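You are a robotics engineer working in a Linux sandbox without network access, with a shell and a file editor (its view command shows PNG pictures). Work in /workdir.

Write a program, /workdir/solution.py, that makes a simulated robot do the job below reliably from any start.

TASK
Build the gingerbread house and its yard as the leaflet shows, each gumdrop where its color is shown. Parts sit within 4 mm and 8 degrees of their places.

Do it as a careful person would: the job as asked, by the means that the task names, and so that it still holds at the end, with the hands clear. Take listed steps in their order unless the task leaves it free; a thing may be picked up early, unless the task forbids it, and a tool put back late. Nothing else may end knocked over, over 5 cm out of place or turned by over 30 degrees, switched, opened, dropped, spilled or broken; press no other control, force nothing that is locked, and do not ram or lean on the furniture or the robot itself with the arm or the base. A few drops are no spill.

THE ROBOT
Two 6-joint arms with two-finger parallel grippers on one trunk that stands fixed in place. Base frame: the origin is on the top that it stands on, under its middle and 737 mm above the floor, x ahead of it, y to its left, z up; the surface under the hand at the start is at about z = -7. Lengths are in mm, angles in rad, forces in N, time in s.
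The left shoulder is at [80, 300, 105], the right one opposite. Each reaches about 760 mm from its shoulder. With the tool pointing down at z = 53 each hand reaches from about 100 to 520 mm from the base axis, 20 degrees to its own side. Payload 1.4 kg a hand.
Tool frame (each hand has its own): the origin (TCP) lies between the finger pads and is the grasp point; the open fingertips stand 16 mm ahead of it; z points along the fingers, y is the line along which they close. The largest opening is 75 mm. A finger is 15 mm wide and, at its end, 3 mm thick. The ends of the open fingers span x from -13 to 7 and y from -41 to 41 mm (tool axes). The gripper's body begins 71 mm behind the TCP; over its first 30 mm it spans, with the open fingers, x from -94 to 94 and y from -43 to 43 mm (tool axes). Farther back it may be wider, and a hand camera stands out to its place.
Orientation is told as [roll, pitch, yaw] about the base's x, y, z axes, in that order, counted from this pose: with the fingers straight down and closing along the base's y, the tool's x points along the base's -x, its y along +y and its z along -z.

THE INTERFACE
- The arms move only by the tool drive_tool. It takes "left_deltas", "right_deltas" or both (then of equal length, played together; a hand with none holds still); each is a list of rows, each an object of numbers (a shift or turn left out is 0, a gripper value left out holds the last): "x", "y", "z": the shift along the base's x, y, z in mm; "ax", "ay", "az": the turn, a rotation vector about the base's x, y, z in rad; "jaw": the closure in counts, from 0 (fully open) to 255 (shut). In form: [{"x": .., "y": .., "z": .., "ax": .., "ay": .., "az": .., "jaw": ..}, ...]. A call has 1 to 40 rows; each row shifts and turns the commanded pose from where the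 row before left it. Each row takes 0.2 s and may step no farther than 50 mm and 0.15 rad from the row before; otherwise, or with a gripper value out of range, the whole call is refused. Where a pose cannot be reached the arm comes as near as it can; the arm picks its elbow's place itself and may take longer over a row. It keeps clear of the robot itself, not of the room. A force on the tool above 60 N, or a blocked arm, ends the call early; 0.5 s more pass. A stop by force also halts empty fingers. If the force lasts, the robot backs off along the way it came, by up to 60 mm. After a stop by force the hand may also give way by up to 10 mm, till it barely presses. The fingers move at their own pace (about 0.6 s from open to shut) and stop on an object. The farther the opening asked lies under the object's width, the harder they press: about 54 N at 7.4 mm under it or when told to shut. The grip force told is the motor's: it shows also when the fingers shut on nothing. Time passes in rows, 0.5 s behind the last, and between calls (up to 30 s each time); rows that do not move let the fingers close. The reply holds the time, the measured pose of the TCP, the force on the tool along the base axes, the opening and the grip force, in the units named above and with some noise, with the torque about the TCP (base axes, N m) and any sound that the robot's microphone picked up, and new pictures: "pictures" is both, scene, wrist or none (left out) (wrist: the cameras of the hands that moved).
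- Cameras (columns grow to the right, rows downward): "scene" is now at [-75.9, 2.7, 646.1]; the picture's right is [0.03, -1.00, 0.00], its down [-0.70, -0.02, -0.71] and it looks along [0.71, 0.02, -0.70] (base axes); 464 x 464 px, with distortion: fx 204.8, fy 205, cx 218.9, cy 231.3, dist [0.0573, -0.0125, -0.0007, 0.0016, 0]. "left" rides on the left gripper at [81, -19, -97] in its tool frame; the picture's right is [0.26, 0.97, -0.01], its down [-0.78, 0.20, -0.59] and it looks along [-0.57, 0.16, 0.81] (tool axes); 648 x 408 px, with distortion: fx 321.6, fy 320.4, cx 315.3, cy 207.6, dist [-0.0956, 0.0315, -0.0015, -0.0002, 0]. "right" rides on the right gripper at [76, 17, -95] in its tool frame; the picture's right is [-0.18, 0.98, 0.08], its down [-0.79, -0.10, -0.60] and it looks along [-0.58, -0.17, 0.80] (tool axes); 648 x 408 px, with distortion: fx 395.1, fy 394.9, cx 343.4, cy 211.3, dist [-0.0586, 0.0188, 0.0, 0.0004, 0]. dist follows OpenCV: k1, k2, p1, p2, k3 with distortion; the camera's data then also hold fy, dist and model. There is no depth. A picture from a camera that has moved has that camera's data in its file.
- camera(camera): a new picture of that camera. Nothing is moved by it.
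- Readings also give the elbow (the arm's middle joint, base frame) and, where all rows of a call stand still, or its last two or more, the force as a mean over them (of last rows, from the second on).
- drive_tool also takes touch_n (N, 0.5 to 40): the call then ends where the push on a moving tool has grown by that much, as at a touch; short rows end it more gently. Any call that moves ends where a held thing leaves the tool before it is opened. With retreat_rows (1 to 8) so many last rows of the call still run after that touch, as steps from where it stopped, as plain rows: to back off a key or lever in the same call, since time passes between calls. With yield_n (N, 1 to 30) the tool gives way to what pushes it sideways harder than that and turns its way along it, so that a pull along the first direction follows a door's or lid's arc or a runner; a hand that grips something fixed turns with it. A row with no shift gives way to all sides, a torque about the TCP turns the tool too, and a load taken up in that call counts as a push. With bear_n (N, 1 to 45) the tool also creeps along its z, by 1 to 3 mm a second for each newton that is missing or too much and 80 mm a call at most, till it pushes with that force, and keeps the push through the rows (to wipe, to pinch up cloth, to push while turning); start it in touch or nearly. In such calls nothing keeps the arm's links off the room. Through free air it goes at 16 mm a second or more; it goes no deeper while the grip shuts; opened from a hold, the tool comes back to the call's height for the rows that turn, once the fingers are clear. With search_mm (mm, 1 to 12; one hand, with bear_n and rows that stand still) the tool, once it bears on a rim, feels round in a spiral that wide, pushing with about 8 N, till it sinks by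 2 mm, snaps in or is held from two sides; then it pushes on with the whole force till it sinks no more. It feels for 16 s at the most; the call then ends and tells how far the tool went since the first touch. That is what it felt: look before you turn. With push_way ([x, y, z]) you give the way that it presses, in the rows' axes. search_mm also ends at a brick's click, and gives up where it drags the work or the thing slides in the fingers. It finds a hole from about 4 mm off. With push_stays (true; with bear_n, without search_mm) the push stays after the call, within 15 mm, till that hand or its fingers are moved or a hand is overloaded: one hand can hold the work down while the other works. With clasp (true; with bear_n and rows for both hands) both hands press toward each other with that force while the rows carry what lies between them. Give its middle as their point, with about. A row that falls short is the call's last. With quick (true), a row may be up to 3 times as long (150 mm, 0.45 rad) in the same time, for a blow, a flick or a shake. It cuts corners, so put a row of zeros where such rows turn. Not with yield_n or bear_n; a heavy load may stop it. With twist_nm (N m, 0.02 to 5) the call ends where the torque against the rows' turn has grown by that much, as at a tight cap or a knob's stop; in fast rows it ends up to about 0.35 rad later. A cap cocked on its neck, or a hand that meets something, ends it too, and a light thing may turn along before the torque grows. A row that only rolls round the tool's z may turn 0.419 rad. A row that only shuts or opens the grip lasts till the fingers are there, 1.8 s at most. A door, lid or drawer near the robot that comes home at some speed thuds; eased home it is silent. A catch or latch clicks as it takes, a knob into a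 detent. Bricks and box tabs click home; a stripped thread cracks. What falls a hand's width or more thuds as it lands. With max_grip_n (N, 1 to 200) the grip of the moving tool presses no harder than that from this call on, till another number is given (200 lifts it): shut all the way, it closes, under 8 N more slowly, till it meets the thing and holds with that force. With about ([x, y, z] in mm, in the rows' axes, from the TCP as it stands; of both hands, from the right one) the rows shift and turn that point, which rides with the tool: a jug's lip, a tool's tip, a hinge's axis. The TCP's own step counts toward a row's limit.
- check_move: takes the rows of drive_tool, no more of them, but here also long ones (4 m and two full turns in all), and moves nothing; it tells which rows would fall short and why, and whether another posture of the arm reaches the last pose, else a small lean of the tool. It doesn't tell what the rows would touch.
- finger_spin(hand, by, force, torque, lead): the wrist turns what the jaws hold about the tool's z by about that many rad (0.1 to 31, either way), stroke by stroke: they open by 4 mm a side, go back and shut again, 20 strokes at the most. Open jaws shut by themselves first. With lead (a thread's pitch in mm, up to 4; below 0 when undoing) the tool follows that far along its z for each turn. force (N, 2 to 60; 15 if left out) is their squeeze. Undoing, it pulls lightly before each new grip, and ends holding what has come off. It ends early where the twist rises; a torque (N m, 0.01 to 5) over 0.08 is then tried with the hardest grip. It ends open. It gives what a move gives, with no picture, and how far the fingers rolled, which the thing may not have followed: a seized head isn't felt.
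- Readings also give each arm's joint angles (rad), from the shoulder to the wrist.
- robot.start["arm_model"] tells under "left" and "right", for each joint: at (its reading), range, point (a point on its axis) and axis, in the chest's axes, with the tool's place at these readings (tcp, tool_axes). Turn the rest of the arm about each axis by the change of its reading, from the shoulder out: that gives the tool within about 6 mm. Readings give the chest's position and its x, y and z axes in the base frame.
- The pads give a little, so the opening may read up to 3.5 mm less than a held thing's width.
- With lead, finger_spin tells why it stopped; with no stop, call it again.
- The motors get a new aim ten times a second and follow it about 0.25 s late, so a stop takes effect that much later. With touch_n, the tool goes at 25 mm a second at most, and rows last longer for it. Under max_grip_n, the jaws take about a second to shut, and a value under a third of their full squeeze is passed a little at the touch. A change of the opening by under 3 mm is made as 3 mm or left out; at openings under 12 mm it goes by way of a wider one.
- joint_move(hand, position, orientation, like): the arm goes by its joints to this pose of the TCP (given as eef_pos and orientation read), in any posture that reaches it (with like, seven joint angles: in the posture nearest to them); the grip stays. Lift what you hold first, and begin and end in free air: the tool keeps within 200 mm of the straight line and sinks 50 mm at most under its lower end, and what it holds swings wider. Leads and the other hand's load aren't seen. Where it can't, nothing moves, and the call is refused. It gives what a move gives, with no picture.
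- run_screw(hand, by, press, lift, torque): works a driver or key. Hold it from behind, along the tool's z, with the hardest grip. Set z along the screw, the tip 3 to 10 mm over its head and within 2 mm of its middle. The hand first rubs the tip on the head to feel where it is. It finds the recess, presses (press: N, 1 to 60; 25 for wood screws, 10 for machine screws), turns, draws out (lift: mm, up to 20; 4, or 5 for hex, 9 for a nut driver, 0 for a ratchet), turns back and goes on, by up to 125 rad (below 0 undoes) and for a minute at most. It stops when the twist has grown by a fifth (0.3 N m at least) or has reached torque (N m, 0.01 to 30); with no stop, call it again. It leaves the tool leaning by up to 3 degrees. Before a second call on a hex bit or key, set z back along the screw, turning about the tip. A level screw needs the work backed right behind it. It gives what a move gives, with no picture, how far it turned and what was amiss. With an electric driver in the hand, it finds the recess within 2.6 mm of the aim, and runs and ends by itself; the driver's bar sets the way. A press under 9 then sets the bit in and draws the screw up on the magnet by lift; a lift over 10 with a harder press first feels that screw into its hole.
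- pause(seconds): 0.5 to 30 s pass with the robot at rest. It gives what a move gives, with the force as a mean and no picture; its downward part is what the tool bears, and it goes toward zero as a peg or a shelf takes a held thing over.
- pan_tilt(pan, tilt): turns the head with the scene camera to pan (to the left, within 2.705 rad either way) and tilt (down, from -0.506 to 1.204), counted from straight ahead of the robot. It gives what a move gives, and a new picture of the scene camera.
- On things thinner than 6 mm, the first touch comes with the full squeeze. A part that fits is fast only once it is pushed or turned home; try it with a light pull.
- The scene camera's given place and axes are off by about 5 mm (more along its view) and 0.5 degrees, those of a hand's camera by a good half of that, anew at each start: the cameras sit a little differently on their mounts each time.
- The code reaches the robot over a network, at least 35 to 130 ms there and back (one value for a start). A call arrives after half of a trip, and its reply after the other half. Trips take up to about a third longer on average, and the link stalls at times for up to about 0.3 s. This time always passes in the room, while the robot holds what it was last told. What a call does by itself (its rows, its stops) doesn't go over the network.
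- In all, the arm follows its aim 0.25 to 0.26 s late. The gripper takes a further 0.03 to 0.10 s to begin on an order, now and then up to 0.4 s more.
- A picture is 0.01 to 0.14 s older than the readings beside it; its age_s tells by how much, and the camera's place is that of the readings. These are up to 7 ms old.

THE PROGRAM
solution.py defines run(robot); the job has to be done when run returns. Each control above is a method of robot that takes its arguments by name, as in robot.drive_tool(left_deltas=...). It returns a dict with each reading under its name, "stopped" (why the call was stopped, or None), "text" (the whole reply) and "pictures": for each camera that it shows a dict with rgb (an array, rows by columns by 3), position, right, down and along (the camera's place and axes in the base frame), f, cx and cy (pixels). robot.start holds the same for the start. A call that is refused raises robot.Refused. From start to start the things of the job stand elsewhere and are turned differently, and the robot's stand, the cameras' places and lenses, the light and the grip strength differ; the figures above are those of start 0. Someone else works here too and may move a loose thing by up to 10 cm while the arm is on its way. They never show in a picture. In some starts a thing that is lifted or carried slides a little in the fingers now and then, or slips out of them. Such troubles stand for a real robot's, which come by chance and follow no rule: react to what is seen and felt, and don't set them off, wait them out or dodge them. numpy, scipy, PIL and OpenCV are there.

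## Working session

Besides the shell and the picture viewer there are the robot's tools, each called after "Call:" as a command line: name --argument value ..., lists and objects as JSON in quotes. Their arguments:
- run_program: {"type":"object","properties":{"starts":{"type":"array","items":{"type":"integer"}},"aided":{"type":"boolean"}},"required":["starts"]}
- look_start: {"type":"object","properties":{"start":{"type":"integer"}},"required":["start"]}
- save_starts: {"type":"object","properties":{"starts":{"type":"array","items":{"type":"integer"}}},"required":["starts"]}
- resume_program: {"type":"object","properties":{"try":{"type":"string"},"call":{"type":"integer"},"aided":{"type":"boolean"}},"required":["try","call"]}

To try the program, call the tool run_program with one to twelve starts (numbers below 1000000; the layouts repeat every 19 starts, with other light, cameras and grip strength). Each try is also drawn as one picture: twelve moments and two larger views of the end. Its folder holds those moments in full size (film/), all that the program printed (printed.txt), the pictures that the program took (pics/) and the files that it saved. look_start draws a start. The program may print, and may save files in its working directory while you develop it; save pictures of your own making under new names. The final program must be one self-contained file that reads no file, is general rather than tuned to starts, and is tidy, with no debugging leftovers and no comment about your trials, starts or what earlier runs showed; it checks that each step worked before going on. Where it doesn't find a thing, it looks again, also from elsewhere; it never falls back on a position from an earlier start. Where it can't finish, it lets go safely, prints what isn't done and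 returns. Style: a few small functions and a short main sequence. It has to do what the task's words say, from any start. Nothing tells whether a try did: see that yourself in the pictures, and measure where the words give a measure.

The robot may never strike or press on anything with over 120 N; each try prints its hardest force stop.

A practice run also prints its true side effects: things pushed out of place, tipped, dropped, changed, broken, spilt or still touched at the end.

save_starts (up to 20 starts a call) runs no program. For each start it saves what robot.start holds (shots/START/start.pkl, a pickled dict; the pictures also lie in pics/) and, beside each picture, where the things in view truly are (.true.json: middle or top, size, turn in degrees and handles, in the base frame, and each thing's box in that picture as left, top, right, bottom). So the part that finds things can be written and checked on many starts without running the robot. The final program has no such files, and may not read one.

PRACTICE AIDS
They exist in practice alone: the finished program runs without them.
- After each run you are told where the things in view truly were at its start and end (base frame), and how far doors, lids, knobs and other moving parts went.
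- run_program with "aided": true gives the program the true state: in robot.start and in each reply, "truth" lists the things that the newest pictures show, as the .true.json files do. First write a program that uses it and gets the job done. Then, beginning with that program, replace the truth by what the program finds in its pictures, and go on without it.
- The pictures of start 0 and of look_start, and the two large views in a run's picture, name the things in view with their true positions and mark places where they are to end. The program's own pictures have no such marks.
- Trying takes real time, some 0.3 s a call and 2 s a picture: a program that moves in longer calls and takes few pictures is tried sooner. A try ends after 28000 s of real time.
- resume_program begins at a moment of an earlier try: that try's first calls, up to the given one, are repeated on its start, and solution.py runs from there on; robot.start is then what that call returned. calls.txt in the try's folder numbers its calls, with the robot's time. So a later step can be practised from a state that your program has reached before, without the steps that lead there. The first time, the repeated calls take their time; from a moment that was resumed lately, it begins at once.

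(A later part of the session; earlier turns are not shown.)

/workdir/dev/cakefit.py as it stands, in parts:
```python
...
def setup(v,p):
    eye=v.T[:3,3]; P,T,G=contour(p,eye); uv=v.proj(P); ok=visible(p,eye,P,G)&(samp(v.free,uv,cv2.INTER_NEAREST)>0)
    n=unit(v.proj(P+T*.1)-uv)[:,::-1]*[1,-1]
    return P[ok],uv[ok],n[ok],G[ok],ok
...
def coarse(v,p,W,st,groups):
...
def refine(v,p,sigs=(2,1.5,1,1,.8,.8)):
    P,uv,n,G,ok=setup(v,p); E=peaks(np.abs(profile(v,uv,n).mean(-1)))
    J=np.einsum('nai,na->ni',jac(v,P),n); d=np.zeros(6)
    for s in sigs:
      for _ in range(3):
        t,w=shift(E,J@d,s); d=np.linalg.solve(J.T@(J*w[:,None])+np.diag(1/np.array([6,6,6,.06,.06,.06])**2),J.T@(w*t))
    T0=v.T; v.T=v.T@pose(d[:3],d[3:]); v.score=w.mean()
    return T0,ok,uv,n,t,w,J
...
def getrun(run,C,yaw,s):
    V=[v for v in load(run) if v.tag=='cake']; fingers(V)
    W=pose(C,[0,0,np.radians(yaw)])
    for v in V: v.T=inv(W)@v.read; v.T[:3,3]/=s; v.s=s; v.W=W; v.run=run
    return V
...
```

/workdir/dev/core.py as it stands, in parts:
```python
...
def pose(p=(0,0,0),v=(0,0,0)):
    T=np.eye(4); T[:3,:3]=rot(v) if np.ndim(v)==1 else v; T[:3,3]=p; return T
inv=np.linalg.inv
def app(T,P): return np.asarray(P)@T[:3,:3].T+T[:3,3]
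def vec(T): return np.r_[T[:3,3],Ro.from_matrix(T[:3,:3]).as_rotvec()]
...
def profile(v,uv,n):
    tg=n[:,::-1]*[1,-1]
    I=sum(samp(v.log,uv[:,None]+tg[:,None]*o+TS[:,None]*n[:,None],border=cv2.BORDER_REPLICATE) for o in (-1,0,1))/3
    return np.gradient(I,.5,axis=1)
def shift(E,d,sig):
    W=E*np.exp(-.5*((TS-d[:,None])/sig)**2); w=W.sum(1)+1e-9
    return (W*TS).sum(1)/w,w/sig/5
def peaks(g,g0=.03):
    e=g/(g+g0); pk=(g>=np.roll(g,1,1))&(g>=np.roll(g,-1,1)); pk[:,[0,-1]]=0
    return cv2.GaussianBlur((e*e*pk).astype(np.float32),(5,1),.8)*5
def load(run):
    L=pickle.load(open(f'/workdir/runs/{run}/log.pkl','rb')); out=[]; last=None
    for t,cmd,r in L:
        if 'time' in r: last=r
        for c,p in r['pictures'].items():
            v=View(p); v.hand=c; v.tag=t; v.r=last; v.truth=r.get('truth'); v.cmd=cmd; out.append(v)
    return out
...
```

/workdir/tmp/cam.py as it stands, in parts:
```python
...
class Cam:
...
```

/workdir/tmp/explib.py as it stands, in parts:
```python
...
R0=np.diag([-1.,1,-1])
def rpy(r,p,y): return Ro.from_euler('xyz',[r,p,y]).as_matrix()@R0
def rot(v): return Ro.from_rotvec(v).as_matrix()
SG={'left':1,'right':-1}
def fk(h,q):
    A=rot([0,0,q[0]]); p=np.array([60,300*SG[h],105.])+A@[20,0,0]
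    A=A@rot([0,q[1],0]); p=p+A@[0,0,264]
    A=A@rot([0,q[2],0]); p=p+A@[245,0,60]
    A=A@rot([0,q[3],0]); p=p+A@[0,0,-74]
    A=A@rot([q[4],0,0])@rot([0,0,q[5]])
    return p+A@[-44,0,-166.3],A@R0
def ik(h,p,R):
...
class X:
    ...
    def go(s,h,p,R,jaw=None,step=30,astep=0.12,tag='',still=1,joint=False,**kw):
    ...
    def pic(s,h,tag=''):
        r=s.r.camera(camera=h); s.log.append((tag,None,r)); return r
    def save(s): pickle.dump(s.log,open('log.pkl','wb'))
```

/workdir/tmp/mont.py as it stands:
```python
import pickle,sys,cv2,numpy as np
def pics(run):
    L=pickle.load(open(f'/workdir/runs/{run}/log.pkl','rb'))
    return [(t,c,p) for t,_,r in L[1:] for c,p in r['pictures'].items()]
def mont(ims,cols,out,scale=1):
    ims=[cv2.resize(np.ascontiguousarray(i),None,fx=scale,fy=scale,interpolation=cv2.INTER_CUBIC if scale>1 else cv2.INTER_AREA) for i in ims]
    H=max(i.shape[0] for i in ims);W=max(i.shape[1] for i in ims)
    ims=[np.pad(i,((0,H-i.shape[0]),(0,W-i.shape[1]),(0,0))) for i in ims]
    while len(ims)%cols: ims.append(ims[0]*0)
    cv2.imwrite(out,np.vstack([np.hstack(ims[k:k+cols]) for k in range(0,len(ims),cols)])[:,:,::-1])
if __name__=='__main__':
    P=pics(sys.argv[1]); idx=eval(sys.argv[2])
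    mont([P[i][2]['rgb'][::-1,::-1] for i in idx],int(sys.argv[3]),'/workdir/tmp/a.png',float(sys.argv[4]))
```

View /workdir/tmp/a.png

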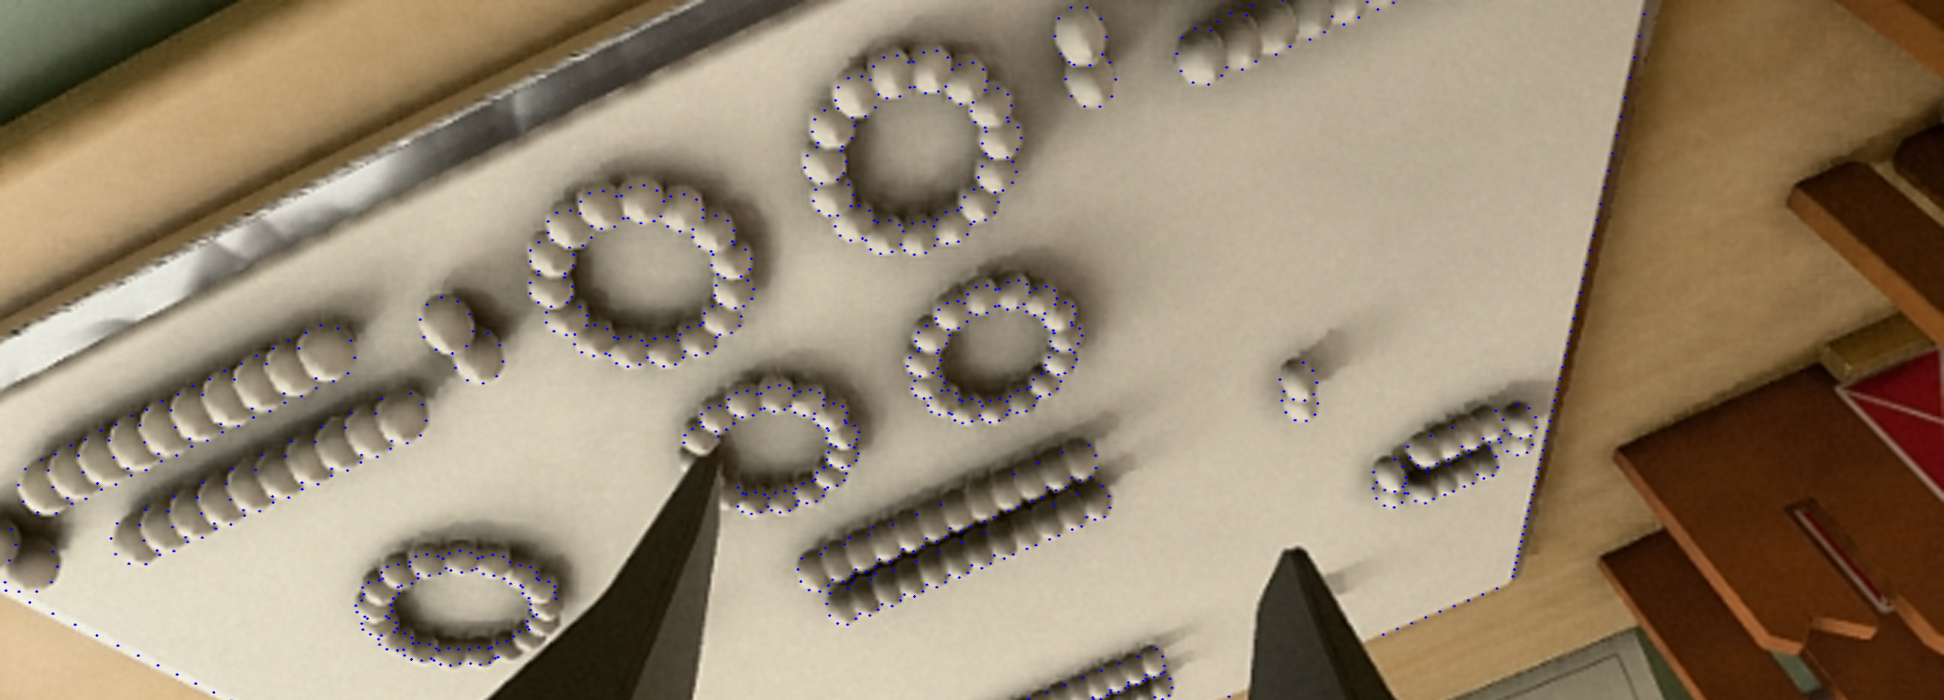

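```bash
cd /workdir/dev; export OMP_NUM_THREADS=1 OPENBLAS_NUM_THREADS=1; cat > t1.py <<'E'
import cakefit
from cakefit import *
V=getrun('006_start21',[328,-10,15],3,267/258)+getrun('006_start8',[286,-1,16],1,263/258)
p,Ts=pickle.load(open('cake.pkl','rb'))
for v,T in zip(V,Ts): v.T=T
def gs(p):
    o={}
    for v in V[::4]:
        P,uv,n,G,ok=setup(v,p); E=peaks(np.abs(profile(v,uv,n).mean(-1))); t,w=shift(E,np.zeros(len(E)),.6)
        for g in np.unique(G): o.setdefault(g,[]).append(w[G==g].mean())
    return np.array([np.mean(o[g]) for g in sorted(o)])
for qa,qc,qz in ((2.6,3,2.6),(2.8,3,2.6),(2.8,2.6,2.6),(2.8,3.4,2.6),(2.8,3,2.2),(2.8,3,3)):
    p.update(qa=qa,qc=qc,qz=qz); print(qa,qc,qz,gs(p))
p.update(qa=2.7,qc=2.8,qz=2.6)
for n in (16,17,18): cakefit.NP=n; print(n,gs(p))
cakefit.NP=17
V2=getrun('006_start36',[312,-47,12],-1,250/258)
for v in V2: coarse(v,p,48,3,False); coarse(v,p,16,2,True); coarse(v,p,5,1,True)
V+=V2; out=[]
for v in V:
    refine(v,p); T0,ok,uv,n,t,w,J=refine(v,p,(1,.8))
    out.append(dict(run=v.run,hand=v.hand,T=v.T,read=v.read,s=v.s,W=v.W,score=v.score,H=J.T@(J*w[:,None]),q=v.r[v.hand+'_joint angles'],r={k:x for k,x in v.r.items() if k!='pictures'},cmd=v.cmd))
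print(np.array([v.score for v in V2]))
pickle.dump((p,out),open('poses.pkl','wb'))
E
python3 t1.py
cat > kinfit.py <<'E'
from core import *
from explib import SG,R0,rpy,ik
from scipy.optimize import least_squares
AX=np.array([[0,0,1],[0,1,0],[0,1,0],[0,1,0],[1,0,0],[0,0,1.]])
LK=np.array([[20,0,0],[0,0,264],[245,0,60],[0,0,-74],[0,0,0],[-44,0,-166.3]])
def chain(h,q,dl=None,da=None):
    T=pose([60,300*SG[h],105.]); F=[]
    for i in range(6):
        T=T@pose(v=AX[i]*q[i]); F.append(T); T=T@pose(LK[i]+(0 if dl is None else dl[i]),(0,0,0) if da is None else da[i])
    return F+[T@pose(v=R0)]
def grav(h,q):
    F=chain(h,q); m=[0,1.47,.98,.47,.4,.9]; c=[[0,0,0],[0,0,132],[122,0,55],[0,0,-50],[0,0,-5],[-20,0,-75]]
    P=[app(F[i],np.array(c[i],float)) for i in range(6)]
    return np.array([sum(np.cross(P[j]-F[i][:3,3],[0,0,-9.81e-3*m[j]]) for j in range(i,6))@(F[i][:3,:3]@AX[i]) for i in range(6)])
def prep(D,h):
    Ms=[inv(pose(d['r'][h+'_eef_pos'],rpy(*d['r'][h+'_orientation'])))@d['read'] for d in D]
    m=np.mean([vec(inv(Ms[0])@M) for M in Ms],0); M=Ms[0]@pose(m[:3],m[3:]); last=None
    for d in D:
        T=d['read']@inv(M); d['q']=ik(h,T[:3,3],T[:3,:3])[0]; d['g']=grav(h,d['q'])
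        d['dir']=np.zeros(6) if last is None else np.clip((d['q']-last)/.01,-1,1); last=d['q']
        d['lag']=ik(h,*d['cmd'][1:])[0]-d['q']
    return M
SZ=dict(W=6,s=1,M=6,off=6,sag=6,dir=6,gs=6,gain=6,dl=18,da=18,lag=6,sin=12)
def fit(D,h,M,terms):
    def split(x):
        o={k:np.zeros(n) for k,n in SZ.items()}; i=0
        for k in terms: o[k]=x[i:i+SZ[k]]; i+=SZ[k]
        return o
    def errs(x):
        o=split(x); E=[];Z=[]
        for d in D:
            q=d['q']+.01*(o['off']+o['sag']*d['g']+o['dir']*d['dir']+o['gs']*np.tanh(d['g']/.05)+o['gain']*d['q']+o['lag']*d['lag']*100+o['sin'][:6]*np.sin(d['q'])+o['sin'][6:]*np.cos(d['q']))
            T=inv(d['W']@pose(o['W'][:3],o['W'][3:]*.01))@chain(h,q,o['dl'].reshape(6,3),o['da'].reshape(6,3)*.01)[-1]@M@pose(o['M'][:3],o['M'][3:]*.01)
            Tm=d['T'].copy(); Tm[:3,3]*=d['s']*(1+.01*o['s'][0]); E.append(vec(inv(Tm)@T)); Z.append((T@inv(M)-Tm@inv(M))[:3,3])
        return np.array(E),np.array(Z)
    L=[np.linalg.cholesky(inv(inv(d['H']/30)+np.diag([.1,.1,.1,3e-4,3e-4,3e-4])**2)).T for d in D]
    sg=np.concatenate([dict(W=[2,2,2,.2,.2,1],s=[.5],M=[3,3,3,.5,.5,.5]).get(k,[3]*SZ[k]) for k in terms])
    r=least_squares(lambda x:np.r_[np.concatenate([l@e for l,e in zip(L,errs(x)[0])]),x/sg],np.zeros(len(sg)),loss='soft_l1',max_nfev=12)
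    E,Z=errs(r.x)
    return split(r.x),1.48*np.median(abs(Z),0),1.48*np.median(abs(np.degrees(E[:,3:])),0),r.cost
if __name__=='__main__':
    p,out=pickle.load(open('poses.pkl','rb'))
    for run in ('006_start21','006_start8'):
        for h in SG:
            D=[d for d in out if d['run']==run and d['hand']==h]; M=prep(D,h); D=[d for d in D[1:] if d['score']>.44]
            for terms in (['off'],['off','sag'],['off','sag','dir'],['off','sag','dir','gs']):
                o,z,a,c=fit(D,h,M,['W','s','M']+terms); print(run,h,terms,z,a,round(c))
            print({k:v for k,v in o.items() if v.any()})
E
time python3 kinfit.py
```

```text
2.6 3 2.6 [0.93 0.7  0.7  0.88 0.63 0.67 0.67 0.66 0.66 0.67 0.57 0.57 0.61 0.59 0.57]
2.8 3 2.6 [0.93 0.7  0.7  0.88 0.63 0.67 0.67 0.66 0.66 0.67 0.52 0.54 0.56 0.55 0.56]
2.8 2.6 2.6 [0.93 0.7  0.7  0.88 0.63 0.67 0.67 0.66 0.66 0.67 0.53 0.55 0.58 0.56 0.59]
2.8 3.4 2.6 [0.93 0.7  0.7  0.88 0.63 0.67 0.67 0.66 0.66 0.67 0.5  0.52 0.55 0.55 0.55]
2.8 3 2.2 [0.93 0.7  0.7  0.88 0.63 0.67 0.67 0.66 0.66 0.67 0.54 0.56 0.59 0.57 0.59]
2.8 3 3 [0.93 0.7  0.7  0.88 0.63 0.67 0.67 0.66 0.66 0.67 0.49 0.51 0.54 0.54 0.54]
16 [0.93 0.7  0.7  0.88 0.63 0.67 0.67 0.66 0.66 0.67 0.56 0.57 0.6  0.59 0.43]
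17 [0.93 0.7  0.7  0.88 0.63 0.67 0.67 0.66 0.66 0.67 0.56 0.57 0.6  0.59 0.6 ]
18 [0.93 0.7  0.7  0.88 0.63 0.67 0.67 0.66 0.66 0.67 0.56 0.57 0.6  0.59 0.43]
[0.5  0.48 0.52 0.55 0.53 0.49 0.51 0.5  0.5  0.58 0.57 0.48 0.52 0.51 0.49 0.49 0.59 0.49 0.48 0.51 0.48 0.5  0.51 0.48 0.47 0.54 0.49 0.56 0.5  0.56 0.39 0.5  0.55
 0.65 0.54 0.59 0.51 0.6  0.53 0.55 0.52 0.56 0.52 0.54 0.64 0.52 0.52 0.63 0.53 0.48 0.55 0.61 0.49 0.59 0.55 0.53 0.54 0.56 0.52 0.53]
006_start21 left ['off'] [0.67 0.72 0.67] [0.16 0.19 0.19] 135
006_start21 left ['off', 'sag'] [0.7  0.66 0.56] [0.15 0.28 0.15] 105
006_start21 left ['off', 'sag', 'dir'] [0.54 0.5  0.59] [0.23 0.11 0.13] 83
006_start21 left ['off', 'sag', 'dir', 'gs'] [0.24 0.41 0.5 ] [0.14 0.11 0.11] 55
{'W': array([ 0.29, -0.12, -2.51, -0.22,  1.72, -0.19]), 's': array([-0.79]), 'M': array([-1.52, -1.97, -3.27, -0.19, -0.05,  0.04]), 'off': array([ 0.06, -0.31, -0.24, -1.65, -0.78, -0.6 ]), 'sag': array([-0.  ,  0.14,  0.23,  0.04,  0.17, -0.36]), 'dir': array([-0.21, -0.06, -0.06, -0.08, -0.02, -0.01]), 'gs': array([-0.  , -0.31, -0.24,  0.07,  0.15,  0.17])}
006_start21 right ['off'] [0.65 0.39 0.37] [0.19 0.12 0.12] 99
006_start21 right ['off', 'sag'] [0.59 0.4  0.44] [0.14 0.12 0.09] 89
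006_start21 right ['off', 'sag', 'dir'] [0.5  0.39 0.48] [0.11 0.1  0.1 ] 71
006_start21 right ['off', 'sag', 'dir', 'gs'] [0.48 0.49 0.43] [0.12 0.09 0.15] 56
{'W': array([-0.18,  0.09, -0.93,  1.07,  1.4 , -0.04]), 's': array([-0.74]), 'M': array([ 2.  ,  0.29, -2.72, -0.56,  0.52, -0.65]), 'off': array([-0.79, -0.32,  0.08, -0.15,  1.74, -0.17]), 'sag': array([-0.  ,  0.11,  0.04,  0.33,  0.13,  0.04]), 'dir': array([-0.2 , -0.05, -0.07, -0.12, -0.02, -0.12]), 'gs': array([-0.  , -0.32,  0.08,  0.11,  0.33, -0.15])}
006_start8 left ['off'] [0.49 0.9  0.6 ] [0.14 0.2  0.16] 128
006_start8 left ['off', 'sag'] [2.17 1.97 2.61] [0.36 1.05 0.38] 458
006_start8 left ['off', 'sag', 'dir'] [1.92 2.23 2.12] [0.41 1.09 0.65] 457
006_start8 left ['off', 'sag', 'dir', 'gs'] [1.75 2.36 2.29] [0.61 0.87 0.88] 603
{'W': array([-0.68, -0.2 , -0.36, -0.21, -1.59, -1.21]), 's': array([0.05]), 'M': array([-0.78,  0.43,  0.21,  0.01,  0.09, -1.55]), 'off': array([ 3.77,  0.16,  0.13,  1.96, -3.29,  2.27]), 'sag': array([ 0.  , -0.02,  0.27,  0.11, -0.17,  0.  ]), 'dir': array([ 0.08, -0.13,  0.04, -0.2 ,  0.11, -0.42]), 'gs': array([ 0.  ,  0.16,  0.13, -0.07, -0.03,  0.14])}
006_start8 right ['off'] [0.69 0.69 0.5 ] [0.15 0.18 0.17] 125
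006_start8 right ['off', 'sag'] [2.19 2.14 0.91] [0.92 0.5  0.44] 582
006_start8 right ['off', 'sag', 'dir'] [1.81 2.29 1.37] [0.69 0.52 0.19] 417
006_start8 right ['off', 'sag', 'dir', 'gs'] [1.76 1.96 1.31] [0.56 0.56 0.2 ] 317
{'W': array([-1.08,  0.21, -0.25,  0.95, -0.43, -1.59]), 's': array([1.14]), 'M': array([-0.11,  0.4 ,  0.77, -0.58, -0.01, -1.02]), 'off': array([-2.05,  0.16,  0.09,  1.35, -1.57,  1.08]), 'sag': array([ 0.  ,  0.03,  0.21,  0.11, -0.51, -0.01]), 'dir': array([-0.16, -0.19, -0.08, -0.17,  0.11, -0.25]), 'gs': array([ 0.  ,  0.16,  0.09,  0.11, -0.51,  0.11])}
real	0m23.868s
user	0m23.801s
sys	0m0.040s
```

```bash
cd /workdir/dev; export OMP_NUM_THREADS=1 OPENBLAS_NUM_THREADS=1; python3 - <<'E'
s=open('kinfit.py').read()
a=s.index("    r=least_squares"); b=s.index("if __name__")
s=s[:a]+'''    f=lambda x:np.r_[np.concatenate([l@e for l,e in zip(L,errs(x)[0])]),x/sg]
    x=np.zeros(len(sg))
    for it in range(2):
        r=f(x); J=np.stack([(f(x+1e-3*e)-r)/1e-3 for e in np.eye(len(x))],1); w=np.ones(len(r))
        for _ in range(8):
            d=-np.linalg.solve(J.T@(J*w[:,None]),J.T@(w*r)); w=1/np.sqrt(1+(r+J@d)**2/2)
        x=x+d
    E,Z=errs(x)
    return split(x),1.48*np.median(abs(Z),0),1.48*np.median(abs(np.degrees(E[:,3:])),0),(2*(np.sqrt(1+f(x)**2/2)-1)).sum()
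'''+'''if __name__=='__main__':
    p,out=pickle.load(open('poses.pkl','rb'))
    for run in ('006_start21','006_start8','006_start36'):
        for h in SG:
            D=[d for d in out if d['run']==run and d['hand']==h]; M=prep(D,h); D=[d for d in D[1:] if d['score']>.44]
            print(run,h,[('+'.join(t),round(fit(D,h,M,['W','s','M','off']+t)[3])) for t in ([],['dir'],['lag'],['dir','sag'],['dir','gs'],['dir','gain'],['dir','dl'],['dir','da'],['dir','sag','gs','gain','dl'])])
            o,z,a,c=fit(D,h,M,['W','s','M','off','dir','sag','gs']);print(z,a,round(c),*[f'{k}{v}' for k,v in o.items() if v.any()])
'''
s=s.replace("W=[2,2,2,.2,.2,1]","W=[5,5,5,2,2,1]").replace("M=[3,3,3,.5,.5,.5])","M=[3,3,3,.5,.5,.5],gs=[.2]*6)")
open('kinfit.py','w').write(s)
E
time python3 kinfit.py
```

```text
006_start21 left [('', 150), ('dir', 83), ('lag', 129), ('dir+sag', 59), ('dir+gs', 67), ('dir+gain', 61), ('dir+dl', 65), ('dir+da', 78), ('dir+sag+gs+gain+dl', 49)]
[0.21 0.54 0.41] [0.13 0.11 0.09] 53 W[ 0.45  0.03 -4.71  0.03  2.06 -0.08] s[-0.74] M[-1.47 -2.17 -3.11 -0.14 -0.07  0.03] off[ 0.13 -0.05 -0.56 -1.74 -0.82 -0.55] sag[0.   0.13 0.23 0.15 0.49 0.52] dir[-0.21 -0.06 -0.06 -0.08 -0.02 -0.02] gs[ 0.   -0.   -0.    0.08  0.13  0.09]
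006_start21 right [('', 104), ('dir', 68), ('lag', 92), ('dir+sag', 60), ('dir+gs', 45), ('dir+gain', 58), ('dir+dl', 59), ('dir+da', 60), ('dir+sag+gs+gain+dl', 31)]
[0.21 0.38 0.4 ] [0.1  0.08 0.09] 41 W[-0.96  0.46 -5.81  0.51  2.36 -0.08] s[-0.7] M[ 3.03  0.22 -2.8  -0.57  0.02 -0.11] off[-0.7   1.   -0.36 -0.39  1.88  0.37] sag[ 0.    0.08  0.12  0.25  0.44 -0.63] dir[-0.23 -0.01 -0.02 -0.07 -0.06 -0.09] gs[ 0.    0.   -0.    0.12  0.3  -0.05]
006_start8 left [('', 142), ('dir', 90), ('lag', 109), ('dir+sag', 69), ('dir+gs', 57), ('dir+gain', 71), ('dir+dl', 84), ('dir+da', 82), ('dir+sag+gs+gain+dl', 41)]
[0.35 0.21 0.26] [0.14 0.1  0.06] 45 W[-9.24 -1.94 -0.22 -0.17  1.71  0.64] s[-0.83] M[-1.83 -0.63  3.93 -0.1   0.25  0.12] off[ 2.93  0.46  0.5   4.91 -5.18  6.16] sag[ 0.    0.07 -0.09  0.54  1.27 -1.64] dir[-0.19 -0.   -0.02 -0.02  0.01 -0.07] gs[0.   0.   0.   0.22 0.09 0.06]
006_start8 right [('', 136), ('dir', 71), ('lag', 103), ('dir+sag', 50), ('dir+gs', 48), ('dir+gain', 48), ('dir+dl', 49), ('dir+da', 66), ('dir+sag+gs+gain+dl', 36)]
[0.24 0.22 0.19] [0.07 0.09 0.04] 40 W[-11.9   -0.26   1.24   0.39   1.21  -0.81] s[-0.97] M[-0.72 -1.03  6.13 -0.48  0.29  0.28] off[ 0.08  0.03 -0.14  4.82 -1.21  0.82] sag[ 0.    0.05  0.04  0.42  0.46 -1.01] dir[-0.22  0.   -0.02 -0.04 -0.05 -0.04] gs[ 0.    0.   -0.    0.13  0.09  0.07]
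006_start36 left [('', 119), ('dir', 57), ('lag', 91), ('dir+sag', 39), ('dir+gs', 36), ('dir+gain', 44), ('dir+dl', 45), ('dir+da', 48), ('dir+sag+gs+gain+dl', 28)]
[0.45 0.41 0.37] [0.22 0.15 0.1 ] 31 W[-5.06  4.21 -7.83  0.12  2.71  0.18] s[-0.21] M[-0.14 -1.67  4.23 -0.46 -0.03 -0.06] off[ 0.12  0.95  2.17  0.76 -0.85  2.01] sag[ 0.    0.07 -0.01  0.57  1.13  0.63] dir[-0.22 -0.01  0.01 -0.02 -0.03 -0.09] gs[0.   0.   0.01 0.15 0.11 0.05]
006_start36 right [('', 134), ('dir', 86), ('lag', 114), ('dir+sag', 61), ('dir+gs', 62), ('dir+gain', 60), ('dir+dl', 66), ('dir+da', 81), ('dir+sag+gs+gain+dl', 40)]
[0.28 0.33 0.31] [0.09 0.11 0.1 ] 49 W[-0.35  6.14 -0.25  0.28  1.26 -0.49] s[-0.2] M[-0.23  1.14 -0.91  0.76 -0.04  0.1 ] off[-0.31  0.07 -1.4   2.44 -0.11 -2.17] sag[ 0.    0.08  0.14  0.53  0.45 -1.98] dir[-0.23  0.06  0.04  0.03 -0.09 -0.13] gs[ 0.    0.08 -0.01  0.09  0.2   0.01]
real	0m21.997s
user	0m21.941s
sys	0m0.040s
```

```bash
cd /workdir/dev; cat > t2.py <<'E'
from kinfit import *
p,out=pickle.load(open('poses.pkl','rb'))
for run in ('006_start21','006_start8','006_start36'):
    for h in SG:
        D=[d for d in out if d['run']==run and d['hand']==h]; M=prep(D,h); D=D[1:]
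        lag=np.array([d['lag'] for d in D])*1000; dr=np.array([d['dir'] for d in D]); g=np.array([d['g'] for d in D])
        o=[]
        for j in range(6):
            A=np.c_[dr[:,j],np.ones(len(D))]; c=np.linalg.lstsq(A,lag[:,j],rcond=None)[0]; o.append([*c,(lag[:,j]-A@c).std()])
        print(run,h,*np.array(o).T.round(1))
E
python3 t2.py; cd ..; cat tmp/explib.py > solution.py; cat >> solution.py <<'E'
def run(robot):
    np.set_printoptions(precision=1,suppress=True,linewidth=170)
    x=X(robot); h='left'
    x.go(h,[397,297,200],rpy(0,-0.45,0))
    q0=ik(h,[330,0,130],rot([0.6,0,0])@rpy(0,0,-1.57))[0]; q0=ik(h,[330,0,130],rot([-0.6,0,0])@rpy(0,0,-1.57))[0]
    x.go(h,*fk(h,q0),joint=True)
    def show(t): print(t,(ik(h,*x.pose(h))[0]-q0)*1000,x.pose(h)[0],x.last[h+'_wrist_force'],x.last['time'])
    show('arr')
    for i in range(2): x.last=robot.pause(seconds=1); show('pause')
    for d in [2,4,6,8,10,12,14,12,10,8,6,4,2,0,-2,-4,-6]:
        x.go(h,*fk(h,q0+d/1000),still=0); show(d)
    x.last=robot.pause(seconds=3); show('pause')
E
```

```text
006_start21 left [1.3 4.5 3.3 1.2 3.6 3. ] [-0.8  1.1 -0.7 -1.5 -0.5  3.3] [2.6 2.9 5.3 5.6 2.4 3.4]
006_start21 right [2.1 3.2 1.6 1.4 3.1 3.1] [ 0.2  2.8 -4.4  2.   0.6 -0.1] [2.5 3.6 6.  4.9 2.8 2.8]
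006_start8 left [2.4 4.2 3.5 2.4 3.1 2.2] [-1.  -2.2  2.3  0.3  0.8 -0.1] [2.4 2.5 4.  3.2 2.3 2.4]
006_start8 right [2.3 5.3 3.9 3.1 3.2 3.3] [-0.5 -0.5  0.8 -1.2  0.5  0.7] [2.1 3.7 4.9 4.4 2.1 3.2]
006_start36 left [2.1 3.6 3.7 2.1 3.5 2.4] [-0.2 -0.3 -2.5  2.6  0.6  0.1] [2.5 4.4 7.5 5.4 2.7 3.7]
006_start36 right [2.1 3.5 3.4 2.1 3.5 3.5] [-0.2 -1.5  2.6 -2.4  0.3 -0.8] [3.  2.9 5.1 5.5 2.4 5.2]
```

Call:
run_program --starts '[21]'

```text
start 21: the program ran to its end; ended at 25 s after 22 calls; force stops 0; side effects: none; picture: runs/007_start21/film.png
truly, at the start (base frame, mm): gingerbread gable middle [391.0, 214.0, 61.0], turned 94.0 degrees; gingerbread wall middle [276.0, 208.0, 39.0], turned 84.0 degrees; gingerbread fence middle [360.0, 370.0, 22.0], turned 87.0 degrees; gingerbread tree middle [222.0, 358.0, 41.0], turned 97.0 degrees; gingerbread roof middle [268.0, -263.0, 24.0], turned 76.0 degrees; gingerbread gable middle [444.0, 224.0, 61.0], turned 98.0 degrees; gingerbread wall middle [320.0, 227.0, 39.0], turned 93.0 degrees; gingerbread fence middle [438.0, 376.0, 22.0], turned 93.0 degrees; gingerbread tree middle [291.0, 350.0, 41.0], turned 75.0 degrees; gingerbread roof middle [367.0, -259.0, 24.0], turned 99.0 degrees; chocolate ridge middle [454.0, -236.0, 19.0], turned -87.0 degrees; red gumdrop middle [493.0, -420.0, 15.0], turned 36.0 degrees; purple gumdrop middle [504.0, -258.0, 15.0], turned 19.0 degrees; marzipan pumpkin middle [242.0, -338.0, 19.0], turned 169.0 degrees; iced cake board middle [328.0, -10.0, 14.0], turned -87.0 degrees; pastry work board middle [363.0, -8.0, 6.0], turned -87.0 degrees
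truly, at the end (base frame, mm): gingerbread gable middle [391.0, 214.0, 61.0], turned 94.0 degrees; gingerbread wall middle [276.0, 208.0, 39.0], turned 84.0 degrees; gingerbread fence middle [360.0, 370.0, 22.0], turned 87.0 degrees; gingerbread tree middle [222.0, 358.0, 41.0], turned 97.0 degrees; gingerbread roof middle [268.0, -263.0, 24.0], turned 76.0 degrees; gingerbread gable middle [444.0, 224.0, 61.0], turned 98.0 degrees; gingerbread wall middle [320.0, 227.0, 39.0], turned 93.0 degrees; gingerbread fence middle [438.0, 376.0, 22.0], turned 93.0 degrees; gingerbread tree middle [291.0, 350.0, 41.0], turned 75.0 degrees; gingerbread roof middle [367.0, -259.0, 24.0], turned 99.0 degrees; chocolate ridge middle [454.0, -236.0, 19.0], turned -87.0 degrees; red gumdrop middle [493.0, -420.0, 15.0], turned 36.0 degrees; purple gumdrop middle [504.0, -258.0, 15.0], turned 19.0 degrees; marzipan pumpkin middle [242.0, -338.0, 19.0], turned 169.0 degrees; iced cake board middle [328.0, -10.0, 14.0], turned -87.0 degrees; pastry work board middle [363.0, -8.0, 6.0], turned -87.0 degrees
arr [  0.9 -10.5   4.3   3.2   3.1   3.8] [329.    1.9 132.3] [0.5, 0.8, -1.3] 5.5
pause [  1.1 -10.8   4.5   3.2   3.    3.5] [329.    2.  132.3] [-1.3, -0.3, -0.9] 7.0
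pause [  1.1 -10.8   4.5   3.2   3.    3.5] [329.    2.  132.3] [0.9, 0.4, -0.4] 8.6
2 [-0.7 -7.3  6.8  2.9  5.   4.4] [328.4   2.  130.2] [-3.1, 1.9, -1.4] 9.3
4 [ 1.5 -5.2  6.7  2.5  6.4  5.3] [329.3   2.6 129.4] [-0.3, 0.1, -0.4] 10.1
6 [ 5.6 -0.7  9.4  5.7  4.9  3.4] [329.5   4.4 126.7] [-1.8, 0.1, -0.7] 10.9
8 [ 5.4  4.1 10.1  7.   6.7  9.9] [329.1   4.8 124.5] [-0.9, 0.4, 0.3] 11.7
10 [ 8.1  3.4 20.5  2.7  5.9  6.5] [328.8   6.4 121.8] [0.7, 0.6, 0.1] 12.4
12 [11.   4.3 18.6  6.  12.3 10.7] [330.    8.1 121.6] [0.2, -0.5, 0.6] 13.2
14 [11.6 10.3 14.5 11.9 14.6 14. ] [330.1   8.7 120.2] [-0.2, 0.6, 0.2] 13.9
12 [11.  10.4 13.9 12.1 14.8 14.6] [330.    8.5 120.3] [0.1, 1.1, -0.3] 14.6
10 [ 8.3 10.9 11.9  6.7 11.7  9.4] [330.4   6.3 121.2] [-1.1, 0.4, -0.5] 15.5
8 [12.   6.2 16.6 -0.4 10.   9.1] [331.6   6.8 122. ] [-0.7, -0.5, -0.6] 16.2
6 [9.  7.3 8.6 7.1 4.9 5.4] [330.4   5.3 123.8] [-0.3, 0.2, -0.1] 17.0
4 [7.2 6.  7.6 4.8 3.8 1.2] [330.5   4.2 124.8] [1.7, -0.7, 0.4] 17.7
2 [ 6.2  6.3  3.6  7.3  2.3 -3.2] [330.5   3.5 125.9] [-0.4, 1.2, -0.3] 18.5
0 [ 5.6  3.9  0.7  2.   3.8 -0.9] [331.8   2.3 128. ] [1.7, -2.6, 0.9] 19.2
-2 [ 2.4  1.6 -1.5 -3.  -3.1 -7.5] [331.5  -0.4 130.2] [1.5, -0.9, 1.7] 19.9
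-4 [-0.1  0.3 -4.3 -2.4 -4.  -3.9] [330.8  -1.5 131.6] [1.3, -0.5, 0.1] 20.7
-6 [ 2.4 -2.4 -3.3 -9.4 -6.  -8.8] [332.5  -1.9 132.9] [-1.1, 1.4, 0.6] 21.4
pause [-0.5 -3.  -2.6 -9.9 -5.6 -7.9] [331.6  -2.6 132.9] [0.9, -0.3, -0.1] 25.0
```

```bash
cd /workdir/dev; export OMP_NUM_THREADS=1 OPENBLAS_NUM_THREADS=1; cat > kinfit2.py <<'E'
from kinfit import *
p,out=pickle.load(open('poses.pkl','rb'))
S=[]
for run in ('006_start21','006_start8','006_start36'):
    for h in SG:
        D=[d for d in out if d['run']==run and d['hand']==h]; M=prep(D,h); D=[d for d in D[1:] if d['score']>.44]
        for d in D: d['L']=np.linalg.cholesky(inv(inv(d['H']/30)+np.diag([.1,.1,.1,3e-4,3e-4,3e-4])**2)).T; d['F']=chain(h,d['q'])
        S.append((h,M,D))
def errs(k,x,g):
    h,M,D=S[k]; E=[];Z=[]
    for d in D:
        F=d['F']; c=app(F[-1],g[:3]*10+[-30,0,-100])
        t=np.array([np.cross(c-F[i][:3,3],[0,0,-1])@(F[i][:3,:3]@AX[i]) for i in range(6)])
        q=d['q']+.01*(x[13:19]+g[3:9]*t/100+g[9:15]*d['dir']+g[15:21]*np.tanh(t/(5*np.exp(g[21]))-g[22]*d['dir']))
        T=inv(d['W']@pose(x[:3],x[3:6]*.01))@chain(h,q)[-1]@M@pose(x[7:10],x[10:13]*.01)
        Tm=d['T'].copy(); Tm[:3,3]*=d['s']*(1+.01*x[6]); E.append(d['L']@vec(inv(Tm)@T)); Z.append((T@inv(M)-Tm@inv(M))[:3,3])
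    return np.concatenate(E),np.array(Z)
sx=np.array([8,8,8,2,2,1,1,3,3,3,.5,.5,.5,3,3,3,3,3,3]); 
for name,sg in (('all',[3,3,3]+[1]*6+[.3]*12+[1,1]),('nogs',[3,3,3]+[1]*6+[.3]*6+[1e-4]*8),('tanh',[3,1e-3,3]+[1]*6+[.3]+[1e-4]*8+[.3]*3+[1,1])):
  sg=np.array(sg); X=np.zeros((6,19)); g=np.zeros(23); g[18:21]=.1*(sg[18]>.1)
  for it in range(4):
    rows=[];rr=[]
    for k in range(6):
        r=errs(k,X[k],g)[0]; J=np.zeros((len(r),6*19+23))
        for i in range(19): J[:,k*19+i]=(errs(k,X[k]+1e-3*np.eye(19)[i],g)[0]-r)/1e-3
        for i in range(23): J[:,114+i]=(errs(k,X[k],g+1e-3*np.eye(23)[i])[0]-r)/1e-3
        rows.append(J); rr.append(r)
    sa=np.r_[np.tile(sx,6),sg]; J=np.vstack(rows+[np.diag(1/sa)]); r=np.concatenate(rr+[np.r_[X.ravel(),g]/sa]); w=np.ones(len(r))
    for _ in range(8): d=-np.linalg.solve(J.T@(J*w[:,None]),J.T@(w*r)); w=1/np.sqrt(1+(r+J@d)**2/2)
    X+=d[:114].reshape(6,19); g+=d[114:]
  Z=np.vstack([errs(k,X[k],g)[1] for k in range(6)])
  print(name,round((2*(np.sqrt(1+(r+J@d)**2/2)-1)).sum()),g[:3],g[3:9],g[9:15],g[15:],Z.std(0),1.48*np.median(abs(Z),0))
print(X)
pickle.dump([(h,M@pose(x[7:10],x[10:13]*.01)) for (h,M,D),x in zip(S,X)],open('mounts.pkl','wb'))
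E
time python3 kinfit2.py
cd ..; cat tmp/explib.py tmp/cam.py > solution.py; cat >> solution.py <<'E'
def mount(r,h):
    R=rpy(*r[h+'_orientation']); c=Cam(r['pictures'][h])
    return R.T@(c.C-r[h+'_eef_pos']),c.R@R
def run(robot):
    x=X(robot); rng=np.random.default_rng(1); MT={h:mount(robot.start,h) for h in SG}
    def home(h): x.go(h,[330,297*SG[h],220],rpy(0,-0.5,0),joint=True)
    def look(h,T,d0,dist,tag,zmin=150):
        mp,mR=MT[h]; d0=np.array(d0)/np.linalg.norm(d0); best=None
        for i in range(4000):
            R=rot([0,0,-SG[h]*0.6])@rot([0,rng.uniform(-1.5,0.3),0])@rot([rng.uniform(-1,1),0,0])@rot([0,0,rng.uniform(-2,2)])@R0
            d=R@mR.T@np.array([0,-0.22,1]); d/=np.linalg.norm(d)
            if best and d@d0<best[0]: continue
            cp=np.array(T)-d*dist; p=cp-R@mp
            if p[2]<zmin or cp[2]<zmin+20 or ik(h,p,R)[1]<0.03: continue
            best=(d@d0,p,R)
        if best: x.go(h,best[1],best[2],joint=True,pictures='wrist',still=2,tag=tag)
        else: print('no view',tag)
    for h in SG: home(h)
    for h in SG:
        for d in ([1,0,-1],[0,-SG[h],-1],[0,0,-1],[1,-SG[h],-2],[.5,.5*SG[h],-1],[-.3,-.5*SG[h],-1]): look(h,[301,-104,12],d,300,'cake')
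        home(h)
    h='left'
    for T in ([464,121,59],[369,129,59],[257,138,36],[407,273,20],[250,285,39],[314,253,39]):
        for d in ([1,0,-1],[.6,-.5,-1]): look(h,T,d,240 if T[2]>50 else 220,'left',140 if T[2]>50 else 120)
    home(h); h='right'
    for T in ([383,-327,17],[219,-345,22],[420,-482,13],[160,-475,20]):
        for d in ([1,0,-.5],[.1,0,-1],[0,-1,-.7]): look(h,T,d,180,'right',70)
    home(h)
    # the left fingers, seen by the right camera
    P=[300,60,230]
    x.go('left',P,rot([0,0,-0.8])@rpy(0,-0.7,0),joint=True)
    look('right',[290,70,250],[0,1,-.1],240,'finger')
    for roll in (-1.6,-.8,0.8,1.6):
        x.go('left',P,rot([0,0,-0.8])@rot([0,-0.7,0])@rpy(0,0,roll),joint=True); x.pic('right','finger')
    x.go('left',P,rot([0,0,-0.8])@rot([0,-0.7,0])@rpy(0,0,.8),joint=True,jaw=255,pictures='wrist',tag='shut'); x.pic('right','finger')
    x.go('left',P,rot([0,0,-0.8])@rot([0,-0.7,0])@rpy(0,0,-.8),joint=True); x.pic('right','finger')
    x.go('left',*x.cmd['left'],jaw=0)
    home('right'); home('left')
    for name,p,yaw in (('roof',[297,-351,29],-0.07),('ridge',[383,-327,24],-0.28+1.57)):
        R=rpy(0,0,yaw); p=np.array(p,float)+[0,0,8]
        x.go('right',p+[0,0,60],R,joint=True,pictures='wrist',tag='pre'+name)
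        x.go('right',p,R,step=10,pictures='wrist',tag='at'+name)
        r=x.go('right',p,R,jaw=255,still=6,max_grip_n=20,pictures='wrist',tag='grip'+name); print(r['right_opening'],r['right_grip_force'])
        x.go('right',p+[0,0,60],R,step=10)
        P=[300,-60,250]
        x.go('right',P,rot([0,0,.9])@rpy(0,-1.2,0),joint=True,pictures='wrist',tag='held'+name)
        look('left',P,[0,-1,-.1],200,name)
        for a,b,c in ((1.57,-1.5,0),(1.57,-1.5,1.57),(1.57,-.7,0),(1.57,-.7,1.57),(0.1,-1.4,0),(0.1,-1.4,1.57)):
            if x.go('right',P,rot([0,0,a])@rot([0,b,0])@rpy(0,0,c),joint=True): x.pic('left',name)
        home('left')
        x.go('right',p+[0,0,60],R,joint=True); x.go('right',p,R,step=10); x.go('right',p,R,jaw=0,still=4); x.go('right',p+[0,0,60],R)
    x.save()
E
```

```text
all 278 [-0.22 -0.08 -4.25] [ 0.    0.21  0.07 -0.42  0.83  0.02] [-0.01 -0.   -0.01 -0.25 -0.01  0.05] [-0.04  0.03  0.01  1.14  0.61  0.04  4.13  2.21] [2.03 2.34 0.79] [2.23 2.5  0.63]
nogs 358 [-2.48  0.32 -0.09] [ 0.    0.35 -0.19  0.8   0.89 -0.1 ] [-0.22 -0.02 -0.01 -0.04 -0.05 -0.04] [ 0. -0.  0.  0.  0. -0. -0.  0.] [0.48 0.52 0.53] [0.38 0.45 0.36]
tanh 233 [-1.34  0.   -3.13] [0.   0.24 0.04 0.52 0.18 0.02] [-0.21 -0.    0.   -0.   -0.   -0.  ] [0.   0.   0.   0.26 0.33 0.38 0.41 0.12] [0.45 0.46 0.49] [0.28 0.28 0.33]
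[[  0.7   -1.43  -6.4    0.     2.17   0.02  -0.71  -1.58  -2.73  -2.09  -0.14  -0.04   0.05  -0.01   0.68   0.31  -1.98  -0.88  -0.29]
 [ -0.74   1.04  -5.87   0.62   2.19  -0.01  -0.72   2.92  -0.11  -2.09  -0.81   0.13  -0.    -0.56   0.85   0.17  -0.5    1.72   0.31]
 [-10.26  -3.59   1.16  -0.63   1.37   0.25  -0.82  -1.95  -0.79   4.22  -0.4    0.27   0.11   2.41  -0.25  -0.     4.76  -5.16   6.31]
 [-13.38   0.13   0.08   0.26   1.39  -0.48  -0.83  -0.81  -1.08   6.19  -0.56   0.33   0.32   0.45  -0.32   0.25   4.65  -1.19   0.79]
 [ -5.49   3.21  -6.65  -0.35   2.53   0.14  -0.29  -0.3   -1.53   4.75  -0.63  -0.05  -0.07  -0.03   0.34   2.26   0.52  -0.98   2.19]
 [ -0.3    6.71  -0.74   0.13   1.22  -0.22  -0.25  -0.14   0.8   -0.27   0.54  -0.06   0.06  -0.19   0.31  -0.98   2.57  -0.12  -2.07]]
real	0m27.507s
user	0m27.383s
sys	0m0.075s
```

Call:
run_program --starts '[22]' --aided true

```text
start 22: the program ran to its end; ended at 305 s after 99 calls; force stops 0; side effects: none; picture: runs/008_start22/film.png
truly, at the start (base frame, mm): gingerbread gable middle [369.0, 129.0, 59.0], turned 74.0 degrees; gingerbread wall middle [257.0, 138.0, 36.0], turned 85.0 degrees; gingerbread fence middle [407.0, 273.0, 20.0], turned 86.0 degrees; gingerbread tree middle [250.0, 285.0, 39.0], turned 99.0 degrees; gingerbread roof middle [219.0, -345.0, 22.0], turned 84.0 degrees; gingerbread gable middle [464.0, 121.0, 59.0], turned 85.0 degrees; gingerbread wall middle [326.0, 132.0, 36.0], turned 85.0 degrees; gingerbread fence middle [451.0, 272.0, 20.0], turned 97.0 degrees; gingerbread tree middle [314.0, 253.0, 39.0], turned 97.0 degrees; gingerbread roof middle [297.0, -351.0, 22.0], turned 86.0 degrees; chocolate ridge middle [383.0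, -327.0, 17.0], turned 74.0 degrees; wafer chimney middle [161.0, -491.0, 25.0], turned 3.0 degrees; red gumdrop middle [158.0, -461.0, 13.0], turned -49.0 degrees; purple gumdrop middle [420.0, -482.0, 13.0], turned -32.0 degrees; pastry work board middle [336.0, -107.0, 4.0], turned -95.0 degrees; iced cake board middle [301.0, -104.0, 12.0], turned -95.0 degrees
truly, at the end (base frame, mm): gingerbread gable middle [374.0, 146.0, 59.0], turned 73.0 degrees; gingerbread wall middle [257.0, 138.0, 36.0], turned 85.0 degrees; gingerbread fence middle [407.0, 273.0, 20.0], turned 86.0 degrees; gingerbread tree middle [250.0, 285.0, 39.0], turned 99.0 degrees; gingerbread roof middle [219.0, -345.0, 22.0], turned 84.0 degrees; gingerbread gable middle [464.0, 121.0, 59.0], turned 85.0 degrees; gingerbread wall middle [326.0, 132.0, 36.0], turned 85.0 degrees; gingerbread fence middle [451.0, 272.0, 20.0], turned 97.0 degrees; gingerbread tree middle [314.0, 253.0, 39.0], turned 97.0 degrees; gingerbread roof middle [297.0, -351.0, 22.0], turned 86.0 degrees; chocolate ridge middle [383.0, -327.0, 17.0], turned 74.0 degrees; wafer chimney middle [162.0, -492.0, 25.0], turned 3.0 degrees; red gumdrop middle [158.0, -461.0, 13.0], turned -49.0 degrees; green gumdrop middle [137.0, -369.0, 0.0], turned 126.0 degrees; yellow gumdrop middle [317.0, -520.0, 13.0], turned 33.0 degrees; purple gumdrop middle [418.0, -486.0, 13.0], turned -30.0 degrees
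no view left
no view left
right right [ 184.5 -342.3   78.9] err [24.7 18.3 40.3] [ 0.22   0.095 -0.504] None [0.1, -0.2, 0.1] 133.2 SHORT
right right [ 206.3 -312.1   78.5] err [  2.4 -12.4  40.2] [ 0.907 -0.775 -2.034] None [-1.3, 0.5, -1.0] 134.1 SHORT
right right [ 201.4 -315.1   78.9] err [-30.1 -32.5  45. ] [ 0.078 -0.364 -0.104] None [-0.7, 0.5, -0.2] 137.0 SHORT
right right [ 121.5 -493.7   71. ] err [ 27.3 -52.6  46.8] [ 0.521  0.36  -0.433] None [0.0, -1.0, -0.5] 153.6 SHORT
right right [ 154.3 -508.7   77.2] err [ -5.3 -37.1  40.2] [-0.116 -0.569  0.194] None [0.1, -1.9, 0.3] 154.5 SHORT
finger right [289.8 -42.4 297. ] err [  40.8 -141.6   -0.7] [ 0.043  0.205 -0.122] None [-1.4, -0.2, -2.2] 166.9 SHORT
0.0 0.1
 right [300. -60. 250.] err [  44.9 -126.1   -3.6] [-0.046  0.281 -0.172] None [0.1, -0.5, 0.4] 221.0 SHORT
 right [300. -60. 250.] err [  51.7 -125.8  -11.1] [ 0.12   1.366 -0.225] None [-0.5, -0.1, 0.2] 222.8 SHORT
 right [300. -60. 250.] err [  67.9 -115.2  -16.6] [ 0.008  0.729 -1.005] None [-0.5, 0.5, -0.5] 226.7 SHORT
 unreachable [300. -60. 250.] -0.3552960803686638
0.3 0.0
 right [300. -60. 250.] err [  77.1 -113.   -26.1] [ 0.116  1.974 -0.192] None [0.1, -0.3, 0.0] 278.3 SHORT
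 unreachable [300. -60. 250.] -0.3552960803686638
```

```bash
cd /workdir/dev; python3 - <<'E'
from core import *
L=pickle.load(open('/workdir/runs/008_start22/log.pkl','rb'))
last=None
for i,(t,c,r) in enumerate(L):
    for l in r['text'].split('\n'):
        if 'reach' in l: print(i,t,l[60:260])
    g=[x['centre'] for x in r.get('truth',[]) if 'gable' in x['name']]
    if g!=last: print(i,t,g,r.get('left_eef_pos')); last=g
V=load('008_start22'); print([(i,v.tag) for i,v in enumerate(V)])
W=[v for v in V if v.tag=='left']
mont([W[i].rgb[::-1,::-1] for i in (0,1,3,5,6,8)],3,'/workdir/tmp/a.png')
E
```

```text
0 start [[369.0, 129.0, 59.0], [464.0, 121.0, 59.0]] [397.4, 297.0, 116.1]
18 left [[375.0, 145.0, 59.0], [464.0, 121.0, 59.0]] [392.2, 143.8, 144.2]
19 left [[374.0, 145.0, 59.0], [464.0, 121.0, 59.0]] [306.2, 144.7, 153.1]
31 right ow 12 (row 12: the arm would meet the robot's body; short by 3.0 mm and 0.035 rad)
32 right ow 1 (row 1: the arm would meet the robot's body; short by 1.0 mm and 0.087 rad)
33 right ow 11 (row 11: the arm would meet the robot's body; short by 2.0 mm and 0.087 rad)
37 right ow 8 (row 8: joint 4 at its end (1 is at the shoulder); short by 6.0 mm and 0.035 rad)
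38 right ow 1 (row 1: joint 4 at its end (1 is at the shoulder); short by 3.0 mm and 0.105 rad)
42 finger ow 11 (row 11: joint 4 at its end (1 is at the shoulder); short by 7.0 mm and 0.052 rad)
64  ow 8 (row 8: joint 4 at its end (1 is at the shoulder); short by 7.0 mm and 0.087 rad)
66  ow 6 (row 6: joint 4, 5 at its end (1 is at the shoulder); short by 1.0 mm and 0.052 rad)
68  ow 16 (row 16: joint 4 at its end (1 is at the shoulder); short by 8.0 mm and 0.087 rad)
87  ow 9 (row 9: joint 4, 5 at its end (1 is at the shoulder); short by 2.0 mm and 0.052 rad)
98  [[374.0, 146.0, 59.0], [464.0, 121.0, 59.0]] [330.8, 297.6, 220.7]
[(0, 'start'), (1, 'start'), (2, 'start'), (3, 'cake'), (4, 'cake'), (5, 'cake'), (6, 'cake'), (7, 'cake'), (8, 'cake'), (9, 'cake'), (10, 'cake'), (11, 'cake'), (12, 'cake'), (13, 'cake'), (14, 'cake'), (15, 'left'), (16, 'left'), (17, 'left'), (18, 'left'), (19, 'left'), (20, 'left'), (21, 'left'), (22, 'left'), (23, 'left'), (24, 'left'), (25, 'right'), (26, 'right'), (27, 'right'), (28, 'right'), (29, 'right'), (30, 'right'), (31, 'right'), (32, 'right'), (33, 'right'), (34, 'right'), (35, 'right'), (36, 'right'), (37, 'finger'), (38, 'finger'), (39, 'finger'), (40, 'finger'), (41, 'finger'), (42, 'shut'), (43, 'finger'), (44, 'finger'), (45, 'preroof'), (46, 'atroof'), (47, 'griproof'), (48, 'heldroof'), (49, 'roof'), (50, 'roof'), (51, 'roof'), (52, 'roof'), (53, 'roof'), (54, 'roof'), (55, 'preridge'), (56, 'atridge'), (57, 'gripridge'), (58, 'heldridge'), (59, 'ridge'), (60, 'ridge'), (61, 'ridge'), (62, 'ridge'), (63, 'ridge'), (64, 'ridge')]
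```

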